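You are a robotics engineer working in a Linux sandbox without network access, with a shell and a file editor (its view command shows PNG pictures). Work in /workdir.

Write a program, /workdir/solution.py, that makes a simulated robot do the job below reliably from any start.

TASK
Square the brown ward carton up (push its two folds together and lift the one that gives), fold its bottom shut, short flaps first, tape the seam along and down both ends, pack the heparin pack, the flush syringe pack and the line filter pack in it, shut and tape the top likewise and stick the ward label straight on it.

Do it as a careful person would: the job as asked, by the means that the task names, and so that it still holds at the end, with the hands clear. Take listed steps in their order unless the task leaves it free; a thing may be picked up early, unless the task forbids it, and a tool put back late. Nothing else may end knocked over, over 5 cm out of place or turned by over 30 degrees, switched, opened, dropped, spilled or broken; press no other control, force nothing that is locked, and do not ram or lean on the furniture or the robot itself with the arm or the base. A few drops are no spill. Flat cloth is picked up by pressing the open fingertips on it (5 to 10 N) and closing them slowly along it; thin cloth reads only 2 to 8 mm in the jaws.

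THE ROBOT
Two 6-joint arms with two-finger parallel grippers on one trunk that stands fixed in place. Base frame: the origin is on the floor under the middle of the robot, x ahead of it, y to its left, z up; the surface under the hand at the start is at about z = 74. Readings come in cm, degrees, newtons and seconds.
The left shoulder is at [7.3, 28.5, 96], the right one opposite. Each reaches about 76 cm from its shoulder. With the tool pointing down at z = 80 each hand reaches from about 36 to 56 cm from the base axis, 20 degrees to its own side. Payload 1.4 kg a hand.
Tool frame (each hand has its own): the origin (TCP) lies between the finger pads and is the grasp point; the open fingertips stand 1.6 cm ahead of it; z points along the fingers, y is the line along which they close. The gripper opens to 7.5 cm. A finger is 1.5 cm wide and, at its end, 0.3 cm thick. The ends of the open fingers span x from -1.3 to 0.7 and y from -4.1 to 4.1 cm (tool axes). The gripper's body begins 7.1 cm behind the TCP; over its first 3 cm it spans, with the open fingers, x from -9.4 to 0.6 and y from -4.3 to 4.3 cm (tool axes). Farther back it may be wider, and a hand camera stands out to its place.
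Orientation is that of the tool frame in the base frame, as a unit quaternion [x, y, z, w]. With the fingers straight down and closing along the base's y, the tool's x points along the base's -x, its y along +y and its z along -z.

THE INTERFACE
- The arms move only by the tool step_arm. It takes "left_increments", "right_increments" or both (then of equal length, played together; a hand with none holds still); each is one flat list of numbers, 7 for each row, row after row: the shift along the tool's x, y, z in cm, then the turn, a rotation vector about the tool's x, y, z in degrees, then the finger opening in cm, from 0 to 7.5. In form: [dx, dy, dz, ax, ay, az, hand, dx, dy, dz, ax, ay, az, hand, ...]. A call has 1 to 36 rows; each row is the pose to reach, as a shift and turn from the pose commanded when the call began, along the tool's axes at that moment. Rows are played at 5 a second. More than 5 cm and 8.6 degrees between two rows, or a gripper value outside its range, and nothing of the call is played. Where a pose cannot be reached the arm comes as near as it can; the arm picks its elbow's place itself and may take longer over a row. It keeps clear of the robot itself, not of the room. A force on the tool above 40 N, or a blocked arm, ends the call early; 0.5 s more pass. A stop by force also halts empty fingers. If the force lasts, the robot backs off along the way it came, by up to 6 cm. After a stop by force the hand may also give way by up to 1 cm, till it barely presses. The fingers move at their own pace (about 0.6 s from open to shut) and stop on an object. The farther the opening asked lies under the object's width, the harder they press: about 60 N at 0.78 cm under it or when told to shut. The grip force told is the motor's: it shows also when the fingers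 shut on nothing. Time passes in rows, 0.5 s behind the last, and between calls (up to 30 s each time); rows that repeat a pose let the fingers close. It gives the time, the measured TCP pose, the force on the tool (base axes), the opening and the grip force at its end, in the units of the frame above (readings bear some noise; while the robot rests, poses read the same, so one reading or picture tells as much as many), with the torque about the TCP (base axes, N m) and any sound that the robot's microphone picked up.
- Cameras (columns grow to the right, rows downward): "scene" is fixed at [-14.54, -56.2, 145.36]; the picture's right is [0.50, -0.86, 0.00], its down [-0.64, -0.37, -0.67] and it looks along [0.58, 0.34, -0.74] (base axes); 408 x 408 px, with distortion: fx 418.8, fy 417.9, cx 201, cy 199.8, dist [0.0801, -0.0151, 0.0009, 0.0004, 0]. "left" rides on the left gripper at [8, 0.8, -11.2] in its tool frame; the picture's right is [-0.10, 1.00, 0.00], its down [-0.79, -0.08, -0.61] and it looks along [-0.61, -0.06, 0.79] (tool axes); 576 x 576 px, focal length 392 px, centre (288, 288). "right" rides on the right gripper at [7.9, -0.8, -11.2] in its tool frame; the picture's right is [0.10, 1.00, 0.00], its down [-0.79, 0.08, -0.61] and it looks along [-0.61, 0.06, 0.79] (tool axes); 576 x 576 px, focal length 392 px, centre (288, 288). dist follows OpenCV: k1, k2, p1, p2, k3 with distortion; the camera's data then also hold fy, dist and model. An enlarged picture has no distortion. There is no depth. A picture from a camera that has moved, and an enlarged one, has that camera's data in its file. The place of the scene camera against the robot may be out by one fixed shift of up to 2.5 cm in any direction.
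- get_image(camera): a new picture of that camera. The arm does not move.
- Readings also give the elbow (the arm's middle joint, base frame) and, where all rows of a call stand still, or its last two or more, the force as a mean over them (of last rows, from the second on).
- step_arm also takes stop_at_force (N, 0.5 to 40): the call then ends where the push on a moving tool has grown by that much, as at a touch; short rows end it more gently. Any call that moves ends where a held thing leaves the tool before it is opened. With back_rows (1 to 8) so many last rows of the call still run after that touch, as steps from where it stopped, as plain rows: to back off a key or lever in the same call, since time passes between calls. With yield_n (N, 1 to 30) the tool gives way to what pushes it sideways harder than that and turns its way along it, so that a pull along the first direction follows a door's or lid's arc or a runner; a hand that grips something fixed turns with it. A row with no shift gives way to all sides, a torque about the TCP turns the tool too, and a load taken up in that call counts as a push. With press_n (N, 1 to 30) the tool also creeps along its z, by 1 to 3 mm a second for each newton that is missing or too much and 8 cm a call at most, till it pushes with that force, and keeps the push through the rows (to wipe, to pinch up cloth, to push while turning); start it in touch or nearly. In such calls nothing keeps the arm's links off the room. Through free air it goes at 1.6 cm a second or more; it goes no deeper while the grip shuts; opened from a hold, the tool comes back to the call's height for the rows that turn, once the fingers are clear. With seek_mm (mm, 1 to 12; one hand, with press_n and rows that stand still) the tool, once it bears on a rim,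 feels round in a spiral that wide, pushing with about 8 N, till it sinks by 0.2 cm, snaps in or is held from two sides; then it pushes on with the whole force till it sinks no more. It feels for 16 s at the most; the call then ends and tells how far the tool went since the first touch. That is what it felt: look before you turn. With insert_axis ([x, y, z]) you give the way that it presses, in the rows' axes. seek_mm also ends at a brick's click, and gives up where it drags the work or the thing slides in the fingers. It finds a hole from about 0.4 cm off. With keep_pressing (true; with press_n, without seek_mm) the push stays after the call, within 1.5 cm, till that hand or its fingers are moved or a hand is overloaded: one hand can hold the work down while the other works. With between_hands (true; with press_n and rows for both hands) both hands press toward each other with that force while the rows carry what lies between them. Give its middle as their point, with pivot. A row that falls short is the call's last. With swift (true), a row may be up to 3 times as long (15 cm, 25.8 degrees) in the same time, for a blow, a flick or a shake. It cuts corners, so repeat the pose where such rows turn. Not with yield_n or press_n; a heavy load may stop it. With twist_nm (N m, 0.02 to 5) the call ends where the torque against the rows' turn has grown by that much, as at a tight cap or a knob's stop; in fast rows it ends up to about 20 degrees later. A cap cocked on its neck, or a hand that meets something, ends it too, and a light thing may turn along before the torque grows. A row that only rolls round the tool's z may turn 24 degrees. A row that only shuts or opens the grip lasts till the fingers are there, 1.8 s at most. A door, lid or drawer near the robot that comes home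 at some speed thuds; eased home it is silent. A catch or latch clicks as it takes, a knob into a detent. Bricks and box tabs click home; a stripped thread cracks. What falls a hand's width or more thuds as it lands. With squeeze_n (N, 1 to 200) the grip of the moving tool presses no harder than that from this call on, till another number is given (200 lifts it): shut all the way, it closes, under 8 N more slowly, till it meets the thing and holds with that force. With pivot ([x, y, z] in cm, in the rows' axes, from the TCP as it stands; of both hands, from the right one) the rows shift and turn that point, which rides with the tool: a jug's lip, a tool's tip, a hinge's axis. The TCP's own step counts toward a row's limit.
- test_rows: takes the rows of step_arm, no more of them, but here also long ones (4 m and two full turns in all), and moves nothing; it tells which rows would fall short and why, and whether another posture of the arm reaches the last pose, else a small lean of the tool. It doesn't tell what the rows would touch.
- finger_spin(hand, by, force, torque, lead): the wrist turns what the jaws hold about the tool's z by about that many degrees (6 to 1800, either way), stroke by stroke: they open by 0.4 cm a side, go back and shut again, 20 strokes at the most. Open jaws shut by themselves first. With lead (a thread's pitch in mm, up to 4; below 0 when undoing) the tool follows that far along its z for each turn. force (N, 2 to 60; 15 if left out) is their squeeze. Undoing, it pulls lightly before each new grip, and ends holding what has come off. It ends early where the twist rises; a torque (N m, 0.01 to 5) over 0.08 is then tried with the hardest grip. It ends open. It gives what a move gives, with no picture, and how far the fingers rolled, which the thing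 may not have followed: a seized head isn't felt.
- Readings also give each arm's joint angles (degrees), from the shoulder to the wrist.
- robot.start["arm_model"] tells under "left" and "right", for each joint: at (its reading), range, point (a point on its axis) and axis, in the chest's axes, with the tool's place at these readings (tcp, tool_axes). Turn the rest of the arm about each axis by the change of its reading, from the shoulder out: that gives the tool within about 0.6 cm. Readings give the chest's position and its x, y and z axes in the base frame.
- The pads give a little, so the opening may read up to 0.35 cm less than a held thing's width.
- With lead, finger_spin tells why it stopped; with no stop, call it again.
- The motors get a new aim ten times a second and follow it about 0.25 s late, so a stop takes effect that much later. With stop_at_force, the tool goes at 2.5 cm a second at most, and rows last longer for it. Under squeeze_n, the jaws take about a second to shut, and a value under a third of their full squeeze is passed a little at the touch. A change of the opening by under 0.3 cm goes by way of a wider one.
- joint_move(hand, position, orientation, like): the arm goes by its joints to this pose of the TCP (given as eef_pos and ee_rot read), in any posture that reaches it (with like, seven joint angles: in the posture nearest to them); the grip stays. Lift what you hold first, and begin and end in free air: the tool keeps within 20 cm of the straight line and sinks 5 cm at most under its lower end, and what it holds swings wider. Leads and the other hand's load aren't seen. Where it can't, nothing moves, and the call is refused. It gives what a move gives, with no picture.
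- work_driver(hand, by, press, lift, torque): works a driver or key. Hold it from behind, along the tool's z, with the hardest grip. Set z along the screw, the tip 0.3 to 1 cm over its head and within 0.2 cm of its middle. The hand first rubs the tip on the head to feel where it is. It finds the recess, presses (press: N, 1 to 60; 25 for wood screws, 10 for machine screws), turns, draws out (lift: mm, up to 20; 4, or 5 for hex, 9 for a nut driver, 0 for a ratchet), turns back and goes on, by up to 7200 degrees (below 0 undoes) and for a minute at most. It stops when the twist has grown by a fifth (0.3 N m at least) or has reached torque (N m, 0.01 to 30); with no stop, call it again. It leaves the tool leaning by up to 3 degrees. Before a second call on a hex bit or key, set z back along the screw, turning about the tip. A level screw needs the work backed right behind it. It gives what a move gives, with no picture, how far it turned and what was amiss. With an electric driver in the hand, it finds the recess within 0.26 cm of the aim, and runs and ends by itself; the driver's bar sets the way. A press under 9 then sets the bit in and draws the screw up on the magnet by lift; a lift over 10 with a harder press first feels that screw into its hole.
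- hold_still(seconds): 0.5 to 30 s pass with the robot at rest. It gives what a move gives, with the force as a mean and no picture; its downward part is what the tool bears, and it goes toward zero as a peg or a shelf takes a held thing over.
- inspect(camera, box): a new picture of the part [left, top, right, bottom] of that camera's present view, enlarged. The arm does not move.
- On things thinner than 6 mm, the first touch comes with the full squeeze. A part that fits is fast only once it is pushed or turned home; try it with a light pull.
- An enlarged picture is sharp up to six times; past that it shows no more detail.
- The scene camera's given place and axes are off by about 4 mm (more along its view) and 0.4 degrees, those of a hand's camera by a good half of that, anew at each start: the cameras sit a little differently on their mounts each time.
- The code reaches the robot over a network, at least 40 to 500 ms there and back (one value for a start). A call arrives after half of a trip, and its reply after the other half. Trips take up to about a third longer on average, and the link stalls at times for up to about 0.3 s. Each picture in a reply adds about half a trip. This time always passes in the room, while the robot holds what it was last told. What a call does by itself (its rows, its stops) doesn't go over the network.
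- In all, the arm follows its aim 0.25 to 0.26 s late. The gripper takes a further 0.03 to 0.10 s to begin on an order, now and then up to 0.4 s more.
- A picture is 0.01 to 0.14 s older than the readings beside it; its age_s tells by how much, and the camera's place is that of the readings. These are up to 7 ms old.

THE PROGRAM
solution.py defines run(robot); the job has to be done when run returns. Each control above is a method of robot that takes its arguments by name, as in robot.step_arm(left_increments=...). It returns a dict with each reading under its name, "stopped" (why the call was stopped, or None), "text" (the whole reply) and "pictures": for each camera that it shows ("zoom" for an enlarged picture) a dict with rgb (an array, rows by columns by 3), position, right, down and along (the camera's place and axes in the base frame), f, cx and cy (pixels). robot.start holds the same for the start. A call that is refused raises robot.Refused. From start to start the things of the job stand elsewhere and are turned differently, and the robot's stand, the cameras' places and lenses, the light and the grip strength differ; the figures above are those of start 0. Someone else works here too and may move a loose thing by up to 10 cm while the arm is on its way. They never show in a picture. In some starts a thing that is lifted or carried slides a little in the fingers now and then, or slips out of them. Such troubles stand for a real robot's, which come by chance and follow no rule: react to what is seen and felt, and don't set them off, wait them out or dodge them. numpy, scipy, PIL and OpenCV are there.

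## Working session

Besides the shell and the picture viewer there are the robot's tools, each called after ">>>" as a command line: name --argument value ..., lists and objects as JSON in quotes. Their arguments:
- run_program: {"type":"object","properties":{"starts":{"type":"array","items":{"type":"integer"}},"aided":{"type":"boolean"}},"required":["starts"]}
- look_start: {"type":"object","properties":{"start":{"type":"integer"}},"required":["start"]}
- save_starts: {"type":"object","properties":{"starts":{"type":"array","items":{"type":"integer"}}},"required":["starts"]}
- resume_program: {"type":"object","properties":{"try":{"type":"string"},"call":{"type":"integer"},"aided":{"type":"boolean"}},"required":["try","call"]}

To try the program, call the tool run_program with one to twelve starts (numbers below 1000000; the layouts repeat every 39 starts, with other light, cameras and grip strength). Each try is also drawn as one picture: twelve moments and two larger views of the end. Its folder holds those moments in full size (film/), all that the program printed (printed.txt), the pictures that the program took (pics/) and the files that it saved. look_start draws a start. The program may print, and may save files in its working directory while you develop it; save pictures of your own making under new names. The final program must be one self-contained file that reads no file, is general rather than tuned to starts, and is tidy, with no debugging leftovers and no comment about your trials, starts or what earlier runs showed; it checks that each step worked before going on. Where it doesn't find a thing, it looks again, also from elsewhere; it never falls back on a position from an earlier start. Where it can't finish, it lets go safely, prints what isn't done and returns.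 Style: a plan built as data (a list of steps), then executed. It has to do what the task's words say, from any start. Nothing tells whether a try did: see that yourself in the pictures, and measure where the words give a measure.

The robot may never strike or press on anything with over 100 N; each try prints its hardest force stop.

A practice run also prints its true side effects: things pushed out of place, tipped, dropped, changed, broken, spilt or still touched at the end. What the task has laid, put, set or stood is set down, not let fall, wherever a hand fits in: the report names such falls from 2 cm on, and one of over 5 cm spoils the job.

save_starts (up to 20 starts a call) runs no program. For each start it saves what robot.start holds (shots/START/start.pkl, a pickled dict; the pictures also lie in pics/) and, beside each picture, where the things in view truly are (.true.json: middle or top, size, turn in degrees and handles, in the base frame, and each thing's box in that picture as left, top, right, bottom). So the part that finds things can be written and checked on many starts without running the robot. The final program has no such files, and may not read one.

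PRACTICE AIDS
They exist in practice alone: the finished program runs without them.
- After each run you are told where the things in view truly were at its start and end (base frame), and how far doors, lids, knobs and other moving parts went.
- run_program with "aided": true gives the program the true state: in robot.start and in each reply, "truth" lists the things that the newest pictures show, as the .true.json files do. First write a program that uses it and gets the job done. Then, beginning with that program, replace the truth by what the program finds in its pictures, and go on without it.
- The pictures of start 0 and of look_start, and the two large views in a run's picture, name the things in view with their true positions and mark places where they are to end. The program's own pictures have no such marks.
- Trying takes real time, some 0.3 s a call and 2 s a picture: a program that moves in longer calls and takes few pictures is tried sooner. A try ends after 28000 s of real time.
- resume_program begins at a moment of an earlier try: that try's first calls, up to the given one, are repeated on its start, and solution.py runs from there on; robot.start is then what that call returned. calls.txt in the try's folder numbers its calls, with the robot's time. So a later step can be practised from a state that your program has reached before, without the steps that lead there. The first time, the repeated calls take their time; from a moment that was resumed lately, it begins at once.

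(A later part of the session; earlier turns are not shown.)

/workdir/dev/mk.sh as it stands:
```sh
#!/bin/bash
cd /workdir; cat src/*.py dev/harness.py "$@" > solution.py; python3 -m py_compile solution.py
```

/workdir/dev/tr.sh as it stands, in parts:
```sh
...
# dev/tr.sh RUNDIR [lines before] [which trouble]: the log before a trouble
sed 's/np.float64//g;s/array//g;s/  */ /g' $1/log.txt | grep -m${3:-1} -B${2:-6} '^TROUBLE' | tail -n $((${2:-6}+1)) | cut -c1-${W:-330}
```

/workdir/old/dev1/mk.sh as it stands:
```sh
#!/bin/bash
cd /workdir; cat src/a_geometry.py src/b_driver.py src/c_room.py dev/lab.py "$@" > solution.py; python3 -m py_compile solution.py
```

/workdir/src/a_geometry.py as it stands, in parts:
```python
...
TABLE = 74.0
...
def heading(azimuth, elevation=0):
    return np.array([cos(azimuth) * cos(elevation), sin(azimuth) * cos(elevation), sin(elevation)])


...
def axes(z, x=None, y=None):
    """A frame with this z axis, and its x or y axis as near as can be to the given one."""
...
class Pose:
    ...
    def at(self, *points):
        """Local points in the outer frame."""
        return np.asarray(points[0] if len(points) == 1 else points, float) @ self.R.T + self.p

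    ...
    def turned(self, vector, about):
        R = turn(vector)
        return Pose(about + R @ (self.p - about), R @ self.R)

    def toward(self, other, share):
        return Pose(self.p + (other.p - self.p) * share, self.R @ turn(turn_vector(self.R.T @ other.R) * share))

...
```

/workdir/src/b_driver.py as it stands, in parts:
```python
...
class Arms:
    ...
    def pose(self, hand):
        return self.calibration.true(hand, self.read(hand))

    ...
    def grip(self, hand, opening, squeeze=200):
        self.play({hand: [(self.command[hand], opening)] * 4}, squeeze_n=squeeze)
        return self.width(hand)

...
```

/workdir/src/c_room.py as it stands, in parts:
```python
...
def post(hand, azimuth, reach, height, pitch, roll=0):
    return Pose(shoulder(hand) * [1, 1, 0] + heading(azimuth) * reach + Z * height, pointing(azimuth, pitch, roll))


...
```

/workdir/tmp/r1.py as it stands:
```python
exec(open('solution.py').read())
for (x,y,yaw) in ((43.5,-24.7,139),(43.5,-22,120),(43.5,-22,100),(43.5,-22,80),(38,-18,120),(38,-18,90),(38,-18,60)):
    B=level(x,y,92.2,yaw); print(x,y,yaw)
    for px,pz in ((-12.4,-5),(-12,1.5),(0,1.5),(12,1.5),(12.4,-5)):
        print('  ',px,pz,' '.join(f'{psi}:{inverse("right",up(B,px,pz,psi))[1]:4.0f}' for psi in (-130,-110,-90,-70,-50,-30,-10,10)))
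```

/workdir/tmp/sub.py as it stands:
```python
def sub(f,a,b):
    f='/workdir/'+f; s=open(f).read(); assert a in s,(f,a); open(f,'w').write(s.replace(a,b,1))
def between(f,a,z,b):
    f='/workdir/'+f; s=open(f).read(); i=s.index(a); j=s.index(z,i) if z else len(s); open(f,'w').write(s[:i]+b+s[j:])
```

```bash
cd /workdir && cat > tmp/e1.py <<'E'
from sub import *
f='src/j_upright.py'
between(f,"    top = Pose(post('right', azimuth, 32","class Retriever",'''    top = post('right', azimuth, 42, TABLE + 33, 62 if grip.R[1, 1] > 0 else 35)
    return [start.toward(top, 0.5), top]


def hanging(grip):
    """The grip that this one has turned into once the gun hangs."""
    return Pose(grip.p, axes(heading(0, 40 if grip.R[1, 1] > 0 else -43), y=grip.R[:, 1]))


def way_down(end, grip, roll):
    """The hand's poses as it sets the gun down; a hanging one, nose first."""
    if roll != -180:
        return [end @ grip + Z * 5, end @ grip]
    poses = [end.turned(end.R[:, 1] * angle, end.at(15.3, 0, 0)) @ hanging(grip) for angle in (52, 39, 26, 13, 0)]
    last = end @ Pose(grip.p, axes(heading(0, -65), y=grip.R[:, 1]))
    return [poses[0] + Z * 5] + [Pose(pose.p, poses[0].toward(last, k / 4).R) for k, pose in enumerate(poses)]


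''')
E
PYTHONPATH=tmp python3 tmp/e1.py; dev/mk.sh dev/r1.py
for K in 0 1; do (K=$K OMP_NUM_THREADS=1 python3 tmp/t23.py 2>&1 | grep -v "take tape\|  stage " | sed 's/array//g; s/np.float64//g' | cut -c1-250 > tmp/o$K.txt) & done; wait; cat tmp/o0.txt tmp/o1.txt
```

```text
094_start27 [ 55. -54. 211.  -3. 180.] None 0s
094_start27 [ 43. -54. 211.  -3. 180.] ((-12.5), ([-0.5 ,  0.  ,  0.87]), (0.9), ([ 28., -56.,  74.]), -88) 0s
  staged [ 28. -55.   2.]
    ['turn_gun:1865 r leaflet -0.3']
094_start27 [ 43. -50. -20.  -3. 180.] None 0s
094_start27 [ 37. -60. -20.  -3. 180.] None 0s
094_start27 [ 25. -60. -20.  -3. 180.] ((-12.5), ([0., 0., 1.]), (1.0), ([ 28., -56.,  74.]), -88) 0s
  staged [ 28. -55.   2.]
    ['turn_gun:1865 r leaflet -0.3']
094_start27 [ 40. -52. -60. -21. 270.] ((-9.0), ([ 0.26,  0.97, -0.  ]), (-1.0), ([ 35., -56.,  77.]), -88) 0s
  staged [ 34. -57.  22.]
    ['turn_gun:1865 r leaflet -1.3', 'lay:1831 r leaflet -0.8', 'grip:415 r leaflet -0.8', 'take:1813 r leaflet -0.6', 'turn_gun:1865 r leaflet -1.6']
092_start5 [ 44. -67.  57.  -3. 180.] ((-12.5), ([-0.5 ,  0.  ,  0.87]), (0.9), ([ 22., -63.,  74.]), -27) 0s
  staged [ 21. -62. -16.]
    ['take:1813 r leaflet -1.7', 'insist:275 r leaflet -1.7']
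094_start31 [ 32. -55.  80.  -3. 180.] ((-12.5), ([-0.5 ,  0.  ,  0.87]), (0.9), ([ 14., -65.,  74.]), -36) 0s
  staged [ 16. -63. -26.]
    []
094_start27 [ 43. -49. 161.  -3. 180.] None 0s
094_start27 [ 33. -43. 161.  -3. 180.] ((-12.5), ([-0.5 ,  0.  ,  0.87]), (0.9), ([ 28., -56.,  74.]), -88) 0s
  staged [ 28. -55.   2.]
    ['turn_gun:1865 r leaflet -0.3']
094_start27 [  40.  -52. -100.   -3.  180.] None 0s
094_start27 [  34.  -62. -100.   -3.  180.] ((-12.5), ([-0.26,  0.  ,  0.97]), (1.0), ([ 28., -56.,  74.]), -88) 0s
  staged [ 28. -55.   2.]
    ['turn_gun:1865 r leaflet -0.3']
094_start31 [ 55. -48. 144.  32. 270.] None 0s
094_start31 [ 45. -42. 144.  32. 270.] ((-7.5), ([ 0.26,  0.97, -0.  ]), (1.0), ([ 17., -61.,  77.]), 164) 0s
  staged [ 18. -61. -16.]
    []
094_start31 [ 25. -58. -20.  -3. 180.] ((-12.5), ([0., 0., 1.]), (-1.0), ([ 20., -57.,  74.]), -176) 0s
   TROUBLE the right hand does not reach that far ['<module>', 'stage_gun', 'turn_gun', 'move', 'play', 'rows', 'for_motors']
    []
094_start31 [ 35. -52.  30. -21. 270.] ((-9.0), ([-0.26,  0.97, -0.  ]), (1.0), ([ 16., -66.,  77.]), 104) 0s
  staged [ 16. -63. -26.]
    ['lay:1835 r leaflet -3.0', 'hover:1791 r leaflet -1.6']
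```

```bash
cd /workdir; ls; ls runs | tail -20; wc -l src/*.py; cat dev/mk.sh; cat dev/r1.py
```

```text
__pycache__
data.pkl
dev
old
pics
runs
shots
solution.py
src
start0
tmp
views.pkl
093_start16
093_start17
093_start18
093_start19
093_start20
093_start21
093_start23
094_start24
094_start25
094_start26
094_start27
094_start28
094_start29
094_start30
094_start31
094_start32
094_start33
094_start34
094_start35
095_start27
   258 src/a_geometry.py
   182 src/b_driver.py
   164 src/c_room.py
   254 src/d_vision.py
   208 src/e_things.py
   166 src/f_scene.py
    97 src/g_slide.py
   276 src/h_square.py
   155 src/i_fold.py
   295 src/j_tape.py
   175 src/j_upright.py
    82 src/k_turn.py
   122 src/l_pack.py
   181 src/m_label.py
    90 src/n_plan.py
  2705 total
#!/bin/bash
cd /workdir; cat src/*.py dev/harness.py "$@" > solution.py; python3 -m py_compile solution.py
```

```bash
cd /workdir; cat src/n_plan.py src/j_upright.py; cat dev/harness.py
```

```text
# ---------------------------------------------------------------- the job

PLAN = [('find the things', 'survey'),
        ('square the carton up', 'square_up'),
        ('lay the tape gun ready', 'stage_gun'),
        ("fold the bottom's short flaps", 'fold_short_flaps', 149),
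        ("fold the bottom's long flaps", 'fold_long_flaps', 'site'),
        ('tape the bottom', 'tape'),
        ('turn the carton over', 'turn_over'),
        ('find a place for packing', 'choose_pack_site'),
        *[('pack the ' + name, 'pack', name) for name in PACKS],
        ('set the carton out for folding', 'straighten', 'turn_site'),
        ("fold the top's short flaps", 'fold_short_flaps', 140),
        ("fold the top's long flaps", 'fold_long_flaps', 'turn_site'),
        ('tape the top', 'tape'),
        ('stick the label on', 'stick_label'),
        ('put the tape gun back', 'return_gun'),
        ('clear the hands', 'rest', 'left', 'right')]


class Job(Labeller):
    def back_off(self, hand):
        """Lets go of what is pinched, and takes a hand out of a tight spot by the freest way."""
        self.sent[hand], self.lag[hand] = self.read(hand), Pose()
        self.take_stock(hand)
        here = self.command[hand]
        if self.opening[hand] == 0 and self.width(hand) > 0.1 and not len(self.load[hand]):
            if not self.carton and here.p[2] > TABLE + 20:
                self.move(hand, here + Z * (TABLE + 19 - here.p[2]), speed=1.5)
            insist(self.grip, hand, min(OPEN, self.width(hand) + 2.2))
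            insist(self.move, hand, self.command[hand] @ Pose(Z * -6), speed=1.5)
        for _ in range(5):
            here, gauge = self.command[hand], self.gauge(hand)
            if gauge([here])[0] > 1.2:
                return
            ways = [unit(Z * up - here.R[:, 2] * back) * 4 for up, back in ((1, 0), (1, 1), (0, 1))]
            insist(self.move, hand, here + max(ways, key=lambda way: gauge([here + way / 2])[0] + gauge([here + way])[0]), speed=1.2)

    def free_hands(self):
        """Lays back what is held, or notes where it fell, and brings both hands to rest."""
        self.load['left'] = EMPTY
        if self.held and not self.holds():
            self.put(self.held, (*(self.pose('right') @ self.hold.inverse()).p[:2], self.lying.yaw))
            self.dropped, self.held = self.held, None
        if not self.held:
            self.release()
        for hand in SIDE:
            self.back_off(hand)
        self.rest('left')
        if self.held:
            self.lay(self.held, self.lying, OPEN)
        self.rest('right')

    def attempt(self, words, step, *arguments):
        """Does one step of the plan; after trouble it frees the hands, looks again and tries anew. True, if it worked."""
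        for self.setbacks in range(5):
            try:
                if self.setbacks and self.carton:
                    self.find_carton(loose=12)
                if self.dropped == GUN:
                    self.retrieve_gun()
                    self.dropped = None
                getattr(self, step)(*arguments)
                return True
            except Exception as trouble:
                print('Trouble while trying to %s: %s' % (words, trouble))
                where(trouble)  #dev
            for _ in range(2):
                try:
                    self.free_hands()
                    break
                except Exception as trouble:
                    print('Trouble while freeing the hands: %s' % trouble)
                    where(trouble)  #dev
        return False


def run(robot):
    job = Job(robot)
    first = begin(job)  #dev
    for k, step in enumerate(PLAN):
        if not first <= k < LAST: continue  #dev
        LOG['step'] = step[1]; t = time.time()  #dev
        if not job.attempt(*step):
            print('Not done: ' + '; '.join(words for words, *_ in PLAN[k:]))
            return
        ended(job, k, t)  #dev
    print('The carton is packed, taped and labelled.')


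# ---------------------------------------------------------------- a tape gun that has fallen

PLATE = Box(level(4.3, -2.3, 0.15, -11), (20.5, 5.5, 0.3))
LOOSE = 10  # a squeeze in which the gun swings by its weight
GUN_CORNERS = np.vstack([box.corners() for _, box in SHAPES[GUN]] + [PLATE.corners()])


def lying_gun(x, y, yaw, pitch, roll):
    """The frame of a gun that lies any way up, with its roll over x, y."""
    frame = placing(np.array([x, y, 0]), turn(Z * yaw) @ turn(Y * pitch) @ turn(X * roll), HUB - Z * 2.5)
    return frame + Z * (TABLE - frame.at(GUN_CORNERS)[:, 2].min())


def gun_as_seen(frame, eye):
    *body, (colour, hub) = parts_of(GUN, frame)
    side = frame.local(eye)[2]
    behind = [(colour, Drum(hub.pose @ Pose(Z * -4.9), hub.size)), ('steel', Box(frame @ PLATE.pose, PLATE.size))]
    return body + [(colour, hub)] * int(side > HUB[2]) + behind * int(side < 0)


def search_gun(views, starts):
    """The lie that explains the pictures best, the evidence for it, and the share of its pixels that agree."""
    covers = [Cover([view], ['red', 'dark', 'tape', 'steel']) for view in views]

    def sums(lie):
        frame = lying_gun(*lie)
        return np.sum([cover.sums(gun_as_seen(frame, view.eye.p)) for cover, view in zip(covers, views)], axis=0)

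    def score(lie):
        return sums(lie)[0] - 3 * abs(wrap(lie[4], 90)) - (0.1 + 3 * abs(cos(lie[4]))) * abs(lie[3] + 2)

    tries = sorted((climb(score, start, (2.5, 2.5, 15, 10, 0), 1) for start in starts), key=lambda pair: -pair[0])[:6]
    _, lie = max((climb(score, start, (1.2, 1.2, 8, 6, 6), 3) for _, start in tries), key=lambda pair: pair[0])
    total, area = sums(lie)
    return lie, total, 0.5 + 0.5 * total / max(1, area)


def handle_grips(roll):
    """The grips from above on the handle of a gun that is rolled over this far."""
    down, body = turn(X * -roll) @ -Z, Obstacles({'plate': PLATE, 'roll': SHAPES[GUN][3][1]})
    grips = [Pose([x, -1.75, 2.9], axes(down * cos(lean) + X * sin(lean), x=X * s))
             for x in ((-12.5,) if roll == -180 else (-7.5, -9)) for lean in range(-45, 46, 15) for s in (1, -1)]
    return [grip for grip in grips if min(body.nearest(carried(grip @ Pose(Z * -back), hand_balls(opening)))[0]
                                          for back in (0, 2, 4) for opening in (HANDLE, 6)) > 0.6]


def way_up(frame, grip, roll):
    """The hand's poses as it lifts the gun; one that lies upside down, till it hangs from the loose fingers."""
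    start, azimuth = frame @ grip, radial('right', frame.p)
    if roll != -180:
        return [start + Z * 11 - heading(azimuth) * 3]
    top = post('right', azimuth, 42, TABLE + 33, 62 if grip.R[1, 1] > 0 else 35)
    return [start.toward(top, 0.5), top]


def hanging(grip):
    """The grip that this one has turned into once the gun hangs."""
    return Pose(grip.p, axes(heading(0, 40 if grip.R[1, 1] > 0 else -43), y=grip.R[:, 1]))


def way_down(end, grip, roll):
    """The hand's poses as it sets the gun down; a hanging one, nose first."""
    if roll != -180:
        return [end @ grip + Z * 5, end @ grip]
    poses = [end.turned(end.R[:, 1] * angle, end.at(15.3, 0, 0)) @ hanging(grip) for angle in (52, 39, 26, 13, 0)]
    last = end @ Pose(grip.p, axes(heading(0, -65), y=grip.R[:, 1]))
    return [poses[0] + Z * 5] + [Pose(pose.p, poses[0].toward(last, k / 4).R) for k, pose in enumerate(poses)]


class Retriever(Taper):
    def find_fallen_gun(self):
        """Looks for the gun round about where it fell, and then straight at it. Returns how it lies."""
        carton = self.carton.frame if self.carton else foot(self.places['flat carton'])
        walls = Obstacles(self.desk.boxes)
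        sights = [('right', self.middle(GUN)), ('right', carton.at(-22, 10, -12)), ('right', foot(self.gun_home).at(15, 0, 0)),
                  ('left', carton.at(0, -18, -12)), ('right', carton.at(-20, -10, -12)), ('left', carton.at(18, 0, -12))]
        self.put(GUN, None)
        for hand, target in sights:
            views, lies = [], []
            for distance, pitch in ((50, 65), (42, 70), (32, 55)):
                try:
                    views = views[-1:] + [view.beside(self.screens()) for view in self.watch(hand, target, distance, pitch)]
                except Trouble:
                    break
                seeds = [spot for spot, area in blobs(views[-1:], 'tape', 4) if area > 6 and walls.nearest(np.r_[spot, 0][None])[0] > 0]
                if not seeds:
                    break
                lie, total, share = search_gun(views, lies + [(*seed[:2], yaw, 0, roll) for seed in seeds[:3]
                                                              for yaw in range(0, 360, 30) for roll in range(0, 360, 90)])
                print('   fallen', hand, lie.round(1), round(total), round(share, 2), [LOG['T'].get('red tape gun', {}).get(k) for k in ('centre', 'yaw', 'tilt')])  #dev
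                target, lies = lying_gun(*lie).at(0, 0, 2.9), [lie]
                if distance < 40 and total > 300 and share > 0.65:
                    self.put(GUN, lying_gun(*lie))
                    self.rest('left')
                    return lie
            self.rest(hand)
        self.put(GUN, self.gun_home)
        raise Trouble('the tape gun is nowhere to be seen')

    def righting(self, lie):
        """The best grip to right the gun by, and the frame to let it go in, so that it settles on its plate."""
        frame, roll = lying_gun(*lie), wrap(90 * round(lie[4] / 90))
        gauge, fixed = self.gauge('right', 6, (GUN, 'table', 'arm')), Obstacles({**self.things, **TRUNK}, (GUN,))
        ends = [(np.hypot(x, y) * 0.03 + abs(yaw) * 0.005,
                 lying_gun(*foot(self.gun_home).at(x, y, 0)[:2], self.gun_home[2] + yaw, 0, 35 * sin(roll)))
                for x, y, yaw in product(range(6, 37, 6), range(-6, 19, 6), range(-180, 180, 20))]
        ends = [(cost, end) for cost, end in ends if fixed.nearest(carried(end, BALLS[GUN]))[0] > 4]
        best = -99, None
        for grip in handle_grips(roll):
            keys = self.grip_keys(frame, grip) + way_up(frame, grip, roll)
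            first, angles = gauge(keys)[0], inverse('right', keys[-1])[0]
            if first > 0.3:
                choices = [(cost + 0.015 * abs(inverse('right', way_down(end, grip, roll)[0])[0] - angles).max(), end) for cost, end in ends]
                score, end, room, _ = self.best('right', choices, lambda end: way_down(end, grip, roll), opening=6, skip=(GUN, 'table', 'arm'))
                if room > 0.6 and score + min(first, 2) > best[0]:
                    best = score + min(first, 2), (grip, end, roll)
        return best[1]

    def right_gun(self, lie, grip, end, roll):
        self.arrive('right', self.grip_keys(lying_gun(*lie), grip)[1], 6)
        frame = lying_gun(*search_gun([view.beside(self.screens()) for view in self.look('right')], [lie])[0])
        hangs, (above, *down) = roll == -180, way_down(end, grip, roll)
        if not self.take(GUN, grip, 6, HANDLE, Z, LOOSE if hangs else 200, frame):
            return
        insist(self.move, 'right', way_up(frame, grip, roll)[-1], speed=1.2, spin=4)
        if hangs:
            self.grip('right', 0)
            self.hold, self.lying = hanging(grip), end.turned(end.R[:, 1] * 30, end.at(15.3, 0, 0))
            self.load['right'] = carried(self.hold.inverse(), BALLS[GUN])
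        self.keep_hold()
        self.travel('right', above)
        if hangs:
            self.move('right', down[0] + Z, speed=0.8)
            self.grip('right', 0, LOOSE)
            for pose in down[1:]:
                insist(self.move, 'right', pose, speed=1)
            self.hold = end.inverse() @ down[-1]
        self.lay(GUN, end, 6)

    def drag_gun(self, lie):
        """Draws the gun into the open under a fingertip."""
        frame, fixed = lying_gun(*lie), Obstacles(self.things, (GUN,))
        top = np.r_[lie[:2], max(box.corners()[:, 2].max() for colour, box in parts_of(GUN, frame)[3:])]
        middle = foot(self.gun_home).at(22, 6, 0)

        def worth(way):
            room = min(fixed.nearest(carried(frame + way * far, BALLS[GUN]))[0] + 3 - far / 4 for far in (6, 12))
            return min(room, 1) + 2 * bool(self.righting(lie + np.r_[way[:2] * 12, ZERO])) + way @ unit(middle - top)

        way = max(map(heading, range(0, 360, 30)), key=worth)
        R = self.choose('right', postures('right', top, (-30, -15, 0, 15, 30), (48, 54, 66, 80)),
                        lambda R: [placing(top + way * far + Z, R, TIP) for far in (0, 12)], opening=0, skip=(GUN,))
        pose = placing(top, R, TIP)
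        self.arrive('right', pose + Z * 2.5, 0)
        pose -= Z * (self.touch('right', pose + Z * 1.2, -Z) - 1.2)
        self.move('right', *[pushing('right', pose + way * far, (way * 0.35 - Z) * 9) for far in (0, 12)], speed=1.2, rows=2)
        self.move('right', pose + way * 12 + Z * 5, speed=1.5)
        self.put(GUN, frame + way * 12)

    def retrieve_gun(self):
        """Finds a gun that has fallen, and gets it to lie on its plate again."""
        for _ in range(7):
            lie = self.find_fallen_gun()
            if abs(wrap(lie[4])) < 45:
                self.put(GUN, self.places[GUN])
                return self.locate(GUN, 'right', self.look('right'))
            way = self.righting(lie)
            print('   righting', way and (way[0].p, way[0].R[:, 2], way[1].p, way[1].yaw))  #dev
            if way:
                self.right_gun(lie, *way)
            else:
                self.drag_gun(lie)
        raise Trouble('the tape gun could not be laid on its plate')


# ---- development harness
import pickle, base64, time, traceback
from copy import deepcopy
np.set_printoptions(precision=2, suppress=True, linewidth=190)
KNOWN = ['t:', 'chest', 'stops so far', 'stopped in'] + [h + k for h in SIDE for k in ('_eef', '_ee_rot', '_ft_', '_gripper_w', '_finger_f', '_joint a', '_elbow', '_mean f', ' joints allow')]
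LOG = dict(n=0, T={}, fresh=[], views=[], step='')
def note(r):
    if r.get('truth') is not None: LOG['fresh'] = []
    for t in r.get('truth') or []:
        k = t['name'].replace('brown ward carton ', ''); LOG['T'][k] = t; LOG['fresh'].append(k)
_call, _look = Arms.call, Eyes.look
def call(self, name, **kw):
    LOG['n'] += 1; r = _call(self, name, **kw); note(r); LOG['last'] = r
    if name == 'test_rows':
        if 'other arm' in r['text']: print('  ? refused', LOG['n'], [f.name for f in traceback.extract_stack()][-5:-2])
    elif name not in ('get_image', 'inspect'):
        extra = [l[:170] for l in r['text'].split('\n') if not any(l.startswith(p) for p in KNOWN)]
        if extra: print('  !', LOG['n'], extra)
        if 'other arm' in r['text']:
            A, L = (arm_balls(h, self.read(h), self.width(h)) for h in ('right', 'left')); G = cdist(A[:, :3], L[:, :3]) - A[:, None, 3] - L[None, :, 3]
            i, j = np.unravel_index(G.argmin(), G.shape); print('  ! gap', round(G.min(), 1), i, j, [r[h + '_joint angles'] for h in ('right', 'left')])
    return r
def look(self, *hands):
    out = []
    for h in hands:
        out += _look(self, h); p = LOG['last']['pictures'][h]; P = self.read(h); O = self.pose(OTHER[h])
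        LOG['views'].append(dict(n=LOG['n'], step=str(LOG['step']), job=(dict(self.places), self.carton and (self.carton.values, self.carton.height)), hand=h, pic={k: v for k, v in p.items() if k != 'rgb'}, read=(P.p, P.R), width=self.width(h), other=arm_balls(OTHER[h], O, self.width(OTHER[h])),
                                 cal=(self.calibration.offset.copy(), self.calibration.doubt.copy()), T=dict(LOG['T']), fresh=list(LOG['fresh']), tables=deepcopy(self.tables)))
    pickle.dump(LOG['views'], open('views.pkl', 'wb'))
    return out
Arms.call, Eyes.look = call, look
def truth(*tag):
    T = LOG['T']; c = T.get('brown ward carton', {}) if 'brown ward carton' in LOG['fresh'] else {}
    print(f"#{LOG['n']}", *tag, *([c['centre'], c['yaw'], c['tilt']] if c else []), ' '.join(f"{''.join(w[0] for w in k.split())}={t['now']:.0f}" for k, t in sorted(T.items()) if 'now' in t and k in LOG['fresh'] and k != 'back wall' and (abs(t['now']) > .5)))

def peek(job, *tag, cams=('scene',)):
    seen = []
    for c in cams: job.call('get_image', camera=c); seen += LOG['fresh']
    LOG['fresh'] = seen; T = LOG['T']
    truth(*tag, *[f"{k[0]}{T[k]['centre']}" for k in ('left wall', 'right wall', 'back wall') if k in seen])
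def check(job, *names):
    T = LOG['T']; out = []
    for n in names or job.places:
        try:
            if n == 'flat carton':
                a = np.array(T['left wall']['centre']); k = np.array(T['back wall']['centre']); p = np.array([*((a * 15 + k * 22) / 37)[:2], bearing(a - k)])
            else: t = T[{'tape gun': 'red tape gun'}.get(n, n)]; p = np.array([*t['centre'][:2], t['yaw']])
            d = job.places[n] - p; d[2] = wrap(d[2], 180); out.append(f'{n[:3]}{d.round(1)}')
        except KeyError: pass
    return ' '.join(out)
def carton_miss(v):
    T = LOG['T']; seen = set(k for d in LOG['views'][-2:] for k in d['fresh'])
    if not all(k in seen for k in ('left wall', 'right wall')): return ''
    a, b = np.array(T['left wall']['centre']), np.array(T['right wall']['centre'])
    return 'miss', np.r_[v[:2] - (a + b)[:2] / 2, wrap(v[2] - bearing(a - b), 180)].round(1), ' '.join(f"{''.join(w[0] for w in k.split())}={t['now']:.0f}" for k, t in sorted(T.items()) if 'now' in t and k in seen and k != 'back wall' and abs(t['now']) > 3)
def gun_miss(job, frame, v):
    T = LOG['T']
    if not all(k in LOG['fresh'] for k in ('red tape gun', 'left wall', 'right wall')): return ''
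    a, b = np.array(T['left wall']['centre']), np.array(T['right wall']['centre']); B = level(*(a + b)[:2] / 2, 0, bearing(a - b))
    return 'miss', (level(*v[:2], 0, v[2]).local(frame.at(0, 0, 2.9)) - B.local(T['red tape gun']['centre'])).round(1), T['red tape gun']['tilt']
def snapshot(job, name):
    state = {k: v for k, v in job.__dict__.items() if k not in ('robot', 'reading')}
    def plain(o):
        if isinstance(o, (Pose, Box, Desk, Carton, Calibration)): return ('@', type(o).__name__, plain(o.__dict__))
        if isinstance(o, dict): return {k: plain(v) for k, v in o.items()}
        if isinstance(o, (tuple, list)): return type(o)(plain(v) for v in o)
        return o
    pickle.dump((plain(state), LOG['T']), open(f"state_{LOG['n']:03d}_{name}.pkl", 'wb'))
def restore(job, blob):
    def rich(o):
        if isinstance(o, tuple) and len(o) == 3 and isinstance(o[0], str) and o[0] == '@':
            x = object.__new__(globals()[o[1]]); x.__dict__.update(rich(o[2])); return x
        if isinstance(o, dict): return {k: rich(v) for k, v in o.items()}
        if isinstance(o, (tuple, list)): return type(o)(rich(v) for v in o)
        return o
    state, LOG['T'] = pickle.loads(base64.b64decode(blob)); job.__dict__.update(rich(state))
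RESUME = None
LAST = 99
import builtins
def begin(job):
    global print
    file = open('log.txt', 'w')
    def print(*a, **k):
        builtins.print(*a, **k, file=file, flush=True)
        if str(a[0]).startswith(('Trouble', 'Not done', 'The carton')): builtins.print(LOG['n'], str(a[0])[:150])
    note(job.robot.start)
    if RESUME and job.robot.start.get('t', 0) > 5: restore(job, RESUME[2]); LOG['n'] = RESUME[0]; return RESUME[1]
    return 0
def where(e): print('TROUBLE', LOG['n'], type(e).__name__, [f'{f.name}:{f.lineno}' for f in traceback.extract_tb(e.__traceback__)][1:])
def ended(job, k, t): print(f"== {k} {PLAN[k][1]} #{LOG['n']} {time.time() - t:.0f}s cpu {time.process_time():.0f}", check(job) if k == 0 else ''); snapshot(job, k + 1)

def label_miss(job, hand):
    t = LOG['T'].get('ward label'); return t and (job.pose(hand).local(t['centre']).round(1), t['yaw'], t['tilt'])
def label_on(job):
    T = LOG['T']; t = T['ward label']; a, b = np.array(T['left wall']['centre']), np.array(T['right wall']['centre']); B = level(*(a + b)[:2] / 2, TABLE + ON_BOTTOM, bearing(a - b))
    return 'true', B.local(t['centre']).round(1), round(wrap(t['yaw'] - B.yaw)), t['tilt'], t.get('foot_top_z'), 'ward label' in LOG['fresh']
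```

```bash
cd /workdir; dev/mk.sh dev/r1.py; cp solution.py old/sol_096.py; df -h . | tail -1; free -m | head -2
```

```text
/dev/vda        252G  1.9G   80G   3% /
               total        used        free      shared  buff/cache   available
Mem:            3984         276        3743          13         176        3707
```

>>> run_program --starts '[36,37,38,50,52,55,56,57,58,60,62,74]' --aided true

```text
start 36: the program ran to its end; ended at 1727 s after 772 calls; force stops 0; side effects: none; picture: runs/096_start36/film.png
truly, at the start (base frame, cm): brown ward carton middle [29.1, -27.7, 74.2], turned -135.0 degrees; heparin pack middle [44.3, -17.5, 76.1], turned 110.0 degrees; brown ward carton inside top [25.8, -24.4, 81.8], turned -135.0 degrees; flush syringe pack middle [54.1, -4.0, 75.8], turned 167.0 degrees; line filter pack middle [51.9, -32.1, 76.0], turned -69.0 degrees; ward label middle [63.1, -17.8, 81.5], turned -135.0 degrees; brown ward carton left wall middle [31.6, -25.2, 74.8], turned to 2.0 degrees (shut 90.0, open 0.0); brown ward carton left bottom flap middle [25.4, -19.1, 74.8], turned to 0.0 degrees (shut 90.0, open 0.0); brown ward carton front bottom flap middle [22.7, -21.3, 74.2], turned to 0.0 degrees (shut 90.0, open 0.0); brown ward carton back wall middle [18.5, -38.3, 75.1], turned to 178.0 degrees (shut 90.0, open 0.0); brown ward carton left top flap middle [37.8, -31.4, 74.8], turned to 0.0 degrees (shut 90.0, open 0.0); brown ward carton front top flap middle [35.6, -34.2, 74.2], turned to 0.0 degrees (shut 90.0, open 0.0); brown ward carton back bottom flap middle [12.1, -31.9, 75.1], turned to 0.0 degrees (shut 90.0, open 0.0); brown ward carton back top flap middle [25.0, -44.8, 75.1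], turned to 0.0 degrees (shut 90.0, open 0.0); red tape gun middle [2.5, -59.2, 76.9], turned -35.0 degrees; carton leaflet middle [52.0, -61.2, 87.3], turned -135.0 degrees
truly, at the end (base frame, cm): brown ward carton middle [47.5, -19.5, 79.5], turned -57.0 degrees; ward label middle [38.5, -25.2, 85.0], turned -147.0 degrees; red tape gun middle [2.6, -59.2, 76.9], turned -34.0 degrees; brown ward carton back wall middle [34.6, -27.9, 79.5], turned to 90.4 degrees (shut 90.0, open 0.0); brown ward carton back top flap middle [37.8, -25.8, 84.8], turned to 90.2 degrees (shut 90.0, open 0.0); brown ward carton right top flap middle [45.0, -29.9, 84.4], turned to 89.9 degrees (shut 90.0, open 0.0); brown ward carton left wall middle [35.0, -14.3, 79.5], turned to 89.6 degrees (shut 90.0, open 0.0); brown ward carton left top flap middle [37.1, -17.5, 84.4], turned to 89.9 degrees (shut 90.0, open 0.0); brown ward carton front top flap middle [44.3, -21.6, 84.8], turned to 90.1 degrees (shut 90.0, open 0.0); carton leaflet middle [52.0, -61.2, 87.3], turned -135.0 degrees; blue band vial middle [-6.9, -75.2, 77.5], turned -165.0 degrees; green band vial middle [-1.3, -80.7, 77.5], turned -125.0 degrees
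truly, parts that move: brown ward carton left wall turns from 90 (shut) to 0 (open) degrees: 2 at the start, 2 to 135 on the way, 89.6 at the end; brown ward carton left bottom flap turns from 90 (shut) to 0 (open) degrees: 0 at the start, -46.7 to 148.2 on the way, 89.7 at the end; brown ward carton front bottom flap turns from 90 (shut) to 0 (open) degrees: 0 at the start, -0.4 to 90.4 on the way, 89.9 at the end; brown ward carton back wall turns from 90 (shut) to 0 (open) degrees: 178 at the start, 45 to 178 on the way, 90.4 at the end; brown ward carton left top flap turns from 90 (shut) to 0 (open) degrees: 0 at the start, 0 to 135.4 on the way, 89.9 at the end; brown ward carton front top flap turns from 90 (shut) to 0 (open) degrees: 0 at the start, -1.2 to 90.4 on the way, 90.1 at the end; brown ward carton back bottom flap turns from 90 (shut) to 0 (open) degrees: 0 at the start, -1.5 to 90.3 on the way, 90 at the end; brown ward carton back top flap turns from 90 (shut) to 0 (open) degrees: 0 at the start, -1.7 to 90.4 on the way, 90.2 at the end
772 The carton is packed, taped and labelled.

start 37: the program ran to its end; ended at 1560 s after 763 calls; force stops 0; side effects: none; picture: runs/096_start37/film.png
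truly, at the start (base frame, cm): heparin pack middle [46.5, -10.3, 76.1], turned -142.0 degrees; brown ward carton inside top [33.7, -31.1, 81.8], turned -147.0 degrees; flush syringe pack middle [57.6, -23.1, 75.8], turned -176.0 degrees; line filter pack middle [62.9, -9.7, 76.0], turned 30.0 degrees; ward label middle [68.3, -34.2, 81.5], turned -129.0 degrees; brown ward carton front bottom flap middle [31.3, -27.4, 74.2], turned to 0.0 degrees (shut 90.0, open 0.0); brown ward carton back bottom flap middle [18.7, -35.6, 75.1], turned to 0.0 degrees (shut 90.0, open 0.0); brown ward carton left bottom flap middle [34.4, -25.8, 74.8], turned to 0.0 degrees (shut 90.0, open 0.0); brown ward carton back wall middle [23.7, -43.2, 75.1], turned to 178.0 degrees (shut 90.0, open 0.0); brown ward carton right bottom flap middle [16.0, -37.8, 74.4], turned to -0.0 degrees (shut 90.0, open 0.0); brown ward carton left wall middle [39.2, -33.2, 74.8], turned to 2.0 degrees (shut 90.0, open 0.0); brown ward carton right wall middle [20.7, -45.2, 74.4], turned to 2.0 degrees (shut 90.0, open 0.0); brown ward carton front top flap middle [41.2, -42.8, 74.2], turned to 0.0 degrees (shut 90.0, open 0.0); brown ward carton left top flap middle [43.9, -40.5, 74.8], turned to 0.0 degrees (shut 90.0, open 0.0); brown ward carton back top flap middle [28.6, -50.9, 75.1], turned to 0.0 degrees (shut 90.0, open 0.0); brown ward carton right top flap middle [25.5, -52.5, 74.4], turned to -0.0 degrees (shut 90.0, open 0.0)
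truly, at the end (base frame, cm): brown ward carton middle [48.9, -20.0, 79.5], turned -59.0 degrees; ward label middle [43.9, -22.1, 85.0], turned -151.0 degrees; red tape gun middle [15.6, -67.0, 76.9], turned -10.0 degrees; brown ward carton back wall middle [35.8, -27.9, 79.5], turned to 90.2 degrees (shut 90.0, open 0.0); brown ward carton back top flap middle [39.0, -26.0, 84.8], turned to 90.2 degrees (shut 90.0, open 0.0); brown ward carton right top flap middle [46.1, -30.3, 84.4], turned to 90.0 degrees (shut 90.0, open 0.0); brown ward carton right wall middle [48.1, -33.6, 79.5], turned to 89.8 degrees (shut 90.0, open 0.0); brown ward carton left top flap middle [38.6, -17.6, 84.4], turned to 90.0 degrees (shut 90.0, open 0.0); brown ward carton left wall middle [36.6, -14.4, 79.5], turned to 89.8 degrees (shut 90.0, open 0.0); yellow band vial middle [-5.3, -76.7, 77.5], turned -105.0 degrees; brown ward carton front top flap middle [45.6, -22.0, 84.8], turned to 90.3 degrees (shut 90.0, open 0.0); blue band vial middle [0.2, -82.2, 77.5], turned -165.0 degrees
truly, parts that move: brown ward carton front bottom flap turns from 90 (shut) to 0 (open) degrees: 0 at the start, 0 to 90.4 on the way, 90 at the end; brown ward carton back bottom flap turns from 90 (shut) to 0 (open) degrees: 0 at the start, -0.2 to 90.3 on the way, 89.9 at the end; brown ward carton left bottom flap turns from 90 (shut) to 0 (open) degrees: 0 at the start, -45.7 to 151.6 on the way, 89.8 at the end; brown ward carton back wall turns from 90 (shut) to 0 (open) degrees: 178 at the start, 45 to 178 on the way, 90.2 at the end; brown ward carton right bottom flap turns from 90 (shut) to 0 (open) degrees: -0 at the start, -0 to 152 on the way, 89.7 at the end; brown ward carton left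 wall turns from 90 (shut) to 0 (open) degrees: 2 at the start, 2 to 135 on the way, 89.8 at the end; brown ward carton right wall turns from 90 (shut) to 0 (open) degrees: 2 at the start, 2 to 135 on the way, 89.8 at the end; brown ward carton front top flap turns from 90 (shut) to 0 (open) degrees: 0 at the start, -1.3 to 90.4 on the way, 90.3 at the end
763 The carton is packed, taped and labelled.

start 38: the program ran to its end; ended at 1654 s after 830 calls; force stops 0; side effects: none; picture: runs/096_start38/film.png
truly, at the start (base frame, cm): brown ward carton middle [38.9, -39.1, 74.2], turned -135.0 degrees; heparin pack middle [55.8, -6.9, 76.1], turned 157.0 degrees; brown ward carton inside top [35.6, -35.8, 81.8], turned -135.0 degrees; flush syringe pack middle [32.8, -20.8, 75.8], turned 32.0 degrees; line filter pack middle [51.8, -19.4, 76.0], turned 25.0 degrees; ward label middle [69.6, -31.5, 81.5], turned -124.0 degrees; brown ward carton front bottom flap middle [32.5, -32.6, 74.2], turned to 0.0 degrees (shut 90.0, open 0.0); brown ward carton left bottom flap middle [35.3, -30.4, 74.8], turned to 0.0 degrees (shut 90.0, open 0.0); brown ward carton back bottom flap middle [21.9, -43.2, 75.1], turned to 0.0 degrees (shut 90.0, open 0.0); brown ward carton right bottom flap middle [19.6, -45.9, 74.4], turned to -0.0 degrees (shut 90.0, open 0.0); brown ward carton left wall middle [41.4, -36.6, 74.8], turned to 2.0 degrees (shut 90.0, open 0.0); brown ward carton back wall middle [28.3, -49.7, 75.1], turned to 178.0 degrees (shut 90.0, open 0.0); brown ward carton right wall middle [25.8, -52.1, 74.4], turned to 2.0 degrees (shut 90.0, open 0.0); brown ward carton left top flap middle [47.6, -42.9, 74.8], turned to 0.0 degrees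 (shut 90.0, open 0.0); brown ward carton front top flap middle [45.4, -45.6, 74.2], turned to 0.0 degrees (shut 90.0, open 0.0); brown ward carton back top flap middle [34.7, -56.2, 75.1], turned to 0.0 degrees (shut 90.0, open 0.0)
truly, at the end (base frame, cm): brown ward carton middle [48.7, -20.1, 79.5], turned -58.0 degrees; ward label middle [39.2, -23.7, 85.0], turned -149.0 degrees; red tape gun middle [11.4, -70.9, 76.9], turned -44.0 degrees; brown ward carton back wall middle [35.7, -28.3, 79.5], turned to 90.4 degrees (shut 90.0, open 0.0); brown ward carton back top flap middle [38.9, -26.3, 84.8], turned to 90.2 degrees (shut 90.0, open 0.0); brown ward carton left top flap middle [38.3, -18.0, 84.4], turned to 89.9 degrees (shut 90.0, open 0.0); brown ward carton left wall middle [36.3, -14.7, 79.5], turned to 89.6 degrees (shut 90.0, open 0.0); red band vial middle [-10.8, -71.2, 77.5], turned -145.0 degrees; brown ward carton front top flap middle [45.4, -22.1, 84.8], turned to 90.1 degrees (shut 90.0, open 0.0); yellow band vial middle [-5.3, -76.7, 77.5], turned -105.0 degrees; blue band vial middle [0.2, -82.2, 77.5], turned -165.0 degrees; carton leaflet middle [54.6, -63.8, 87.3], turned -118.0 degrees
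truly, parts that move: brown ward carton front bottom flap turns from 90 (shut) to 0 (open) degrees: 0 at the start, -0.3 to 90.4 on the way, 90.1 at the end; brown ward carton left bottom flap turns from 90 (shut) to 0 (open) degrees: 0 at the start, -45.9 to 147.1 on the way, 89.9 at the end; brown ward carton back bottom flap turns from 90 (shut) to 0 (open) degrees: 0 at the start, -1.5 to 90.4 on the way, 90 at the end; brown ward carton right bottom flap turns from 90 (shut) to 0 (open) degrees: -0 at the start, -0 to 146.5 on the way, 89.7 at the end; brown ward carton left wall turns from 90 (shut) to 0 (open) degrees: 2 at the start, 2 to 135 on the way, 89.6 at the end; brown ward carton back wall turns from 90 (shut) to 0 (open) degrees: 178 at the start, 45 to 178 on the way, 90.4 at the end; brown ward carton right wall turns from 90 (shut) to 0 (open) degrees: 2 at the start, 2 to 135 on the way, 89.6 at the end; brown ward carton left top flap turns from 90 (shut) to 0 (open) degrees: 0 at the start, 0 to 135.4 on the way, 89.9 at the end
31 Trouble while trying to square the carton up: the right hand felt nothing where it should have touched
338 Trouble while trying to tape the bottom: right hand out of reach, approached as far as the arm can: row 1 (row 1: the arm can't take that pose from th
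830 The carton is packed, taped and labelled.

start 50: the program ran to its end; ended at 1736 s after 941 calls; force stops 1, the hardest at 40 N; side effects: none; picture: runs/096_start50/film.png
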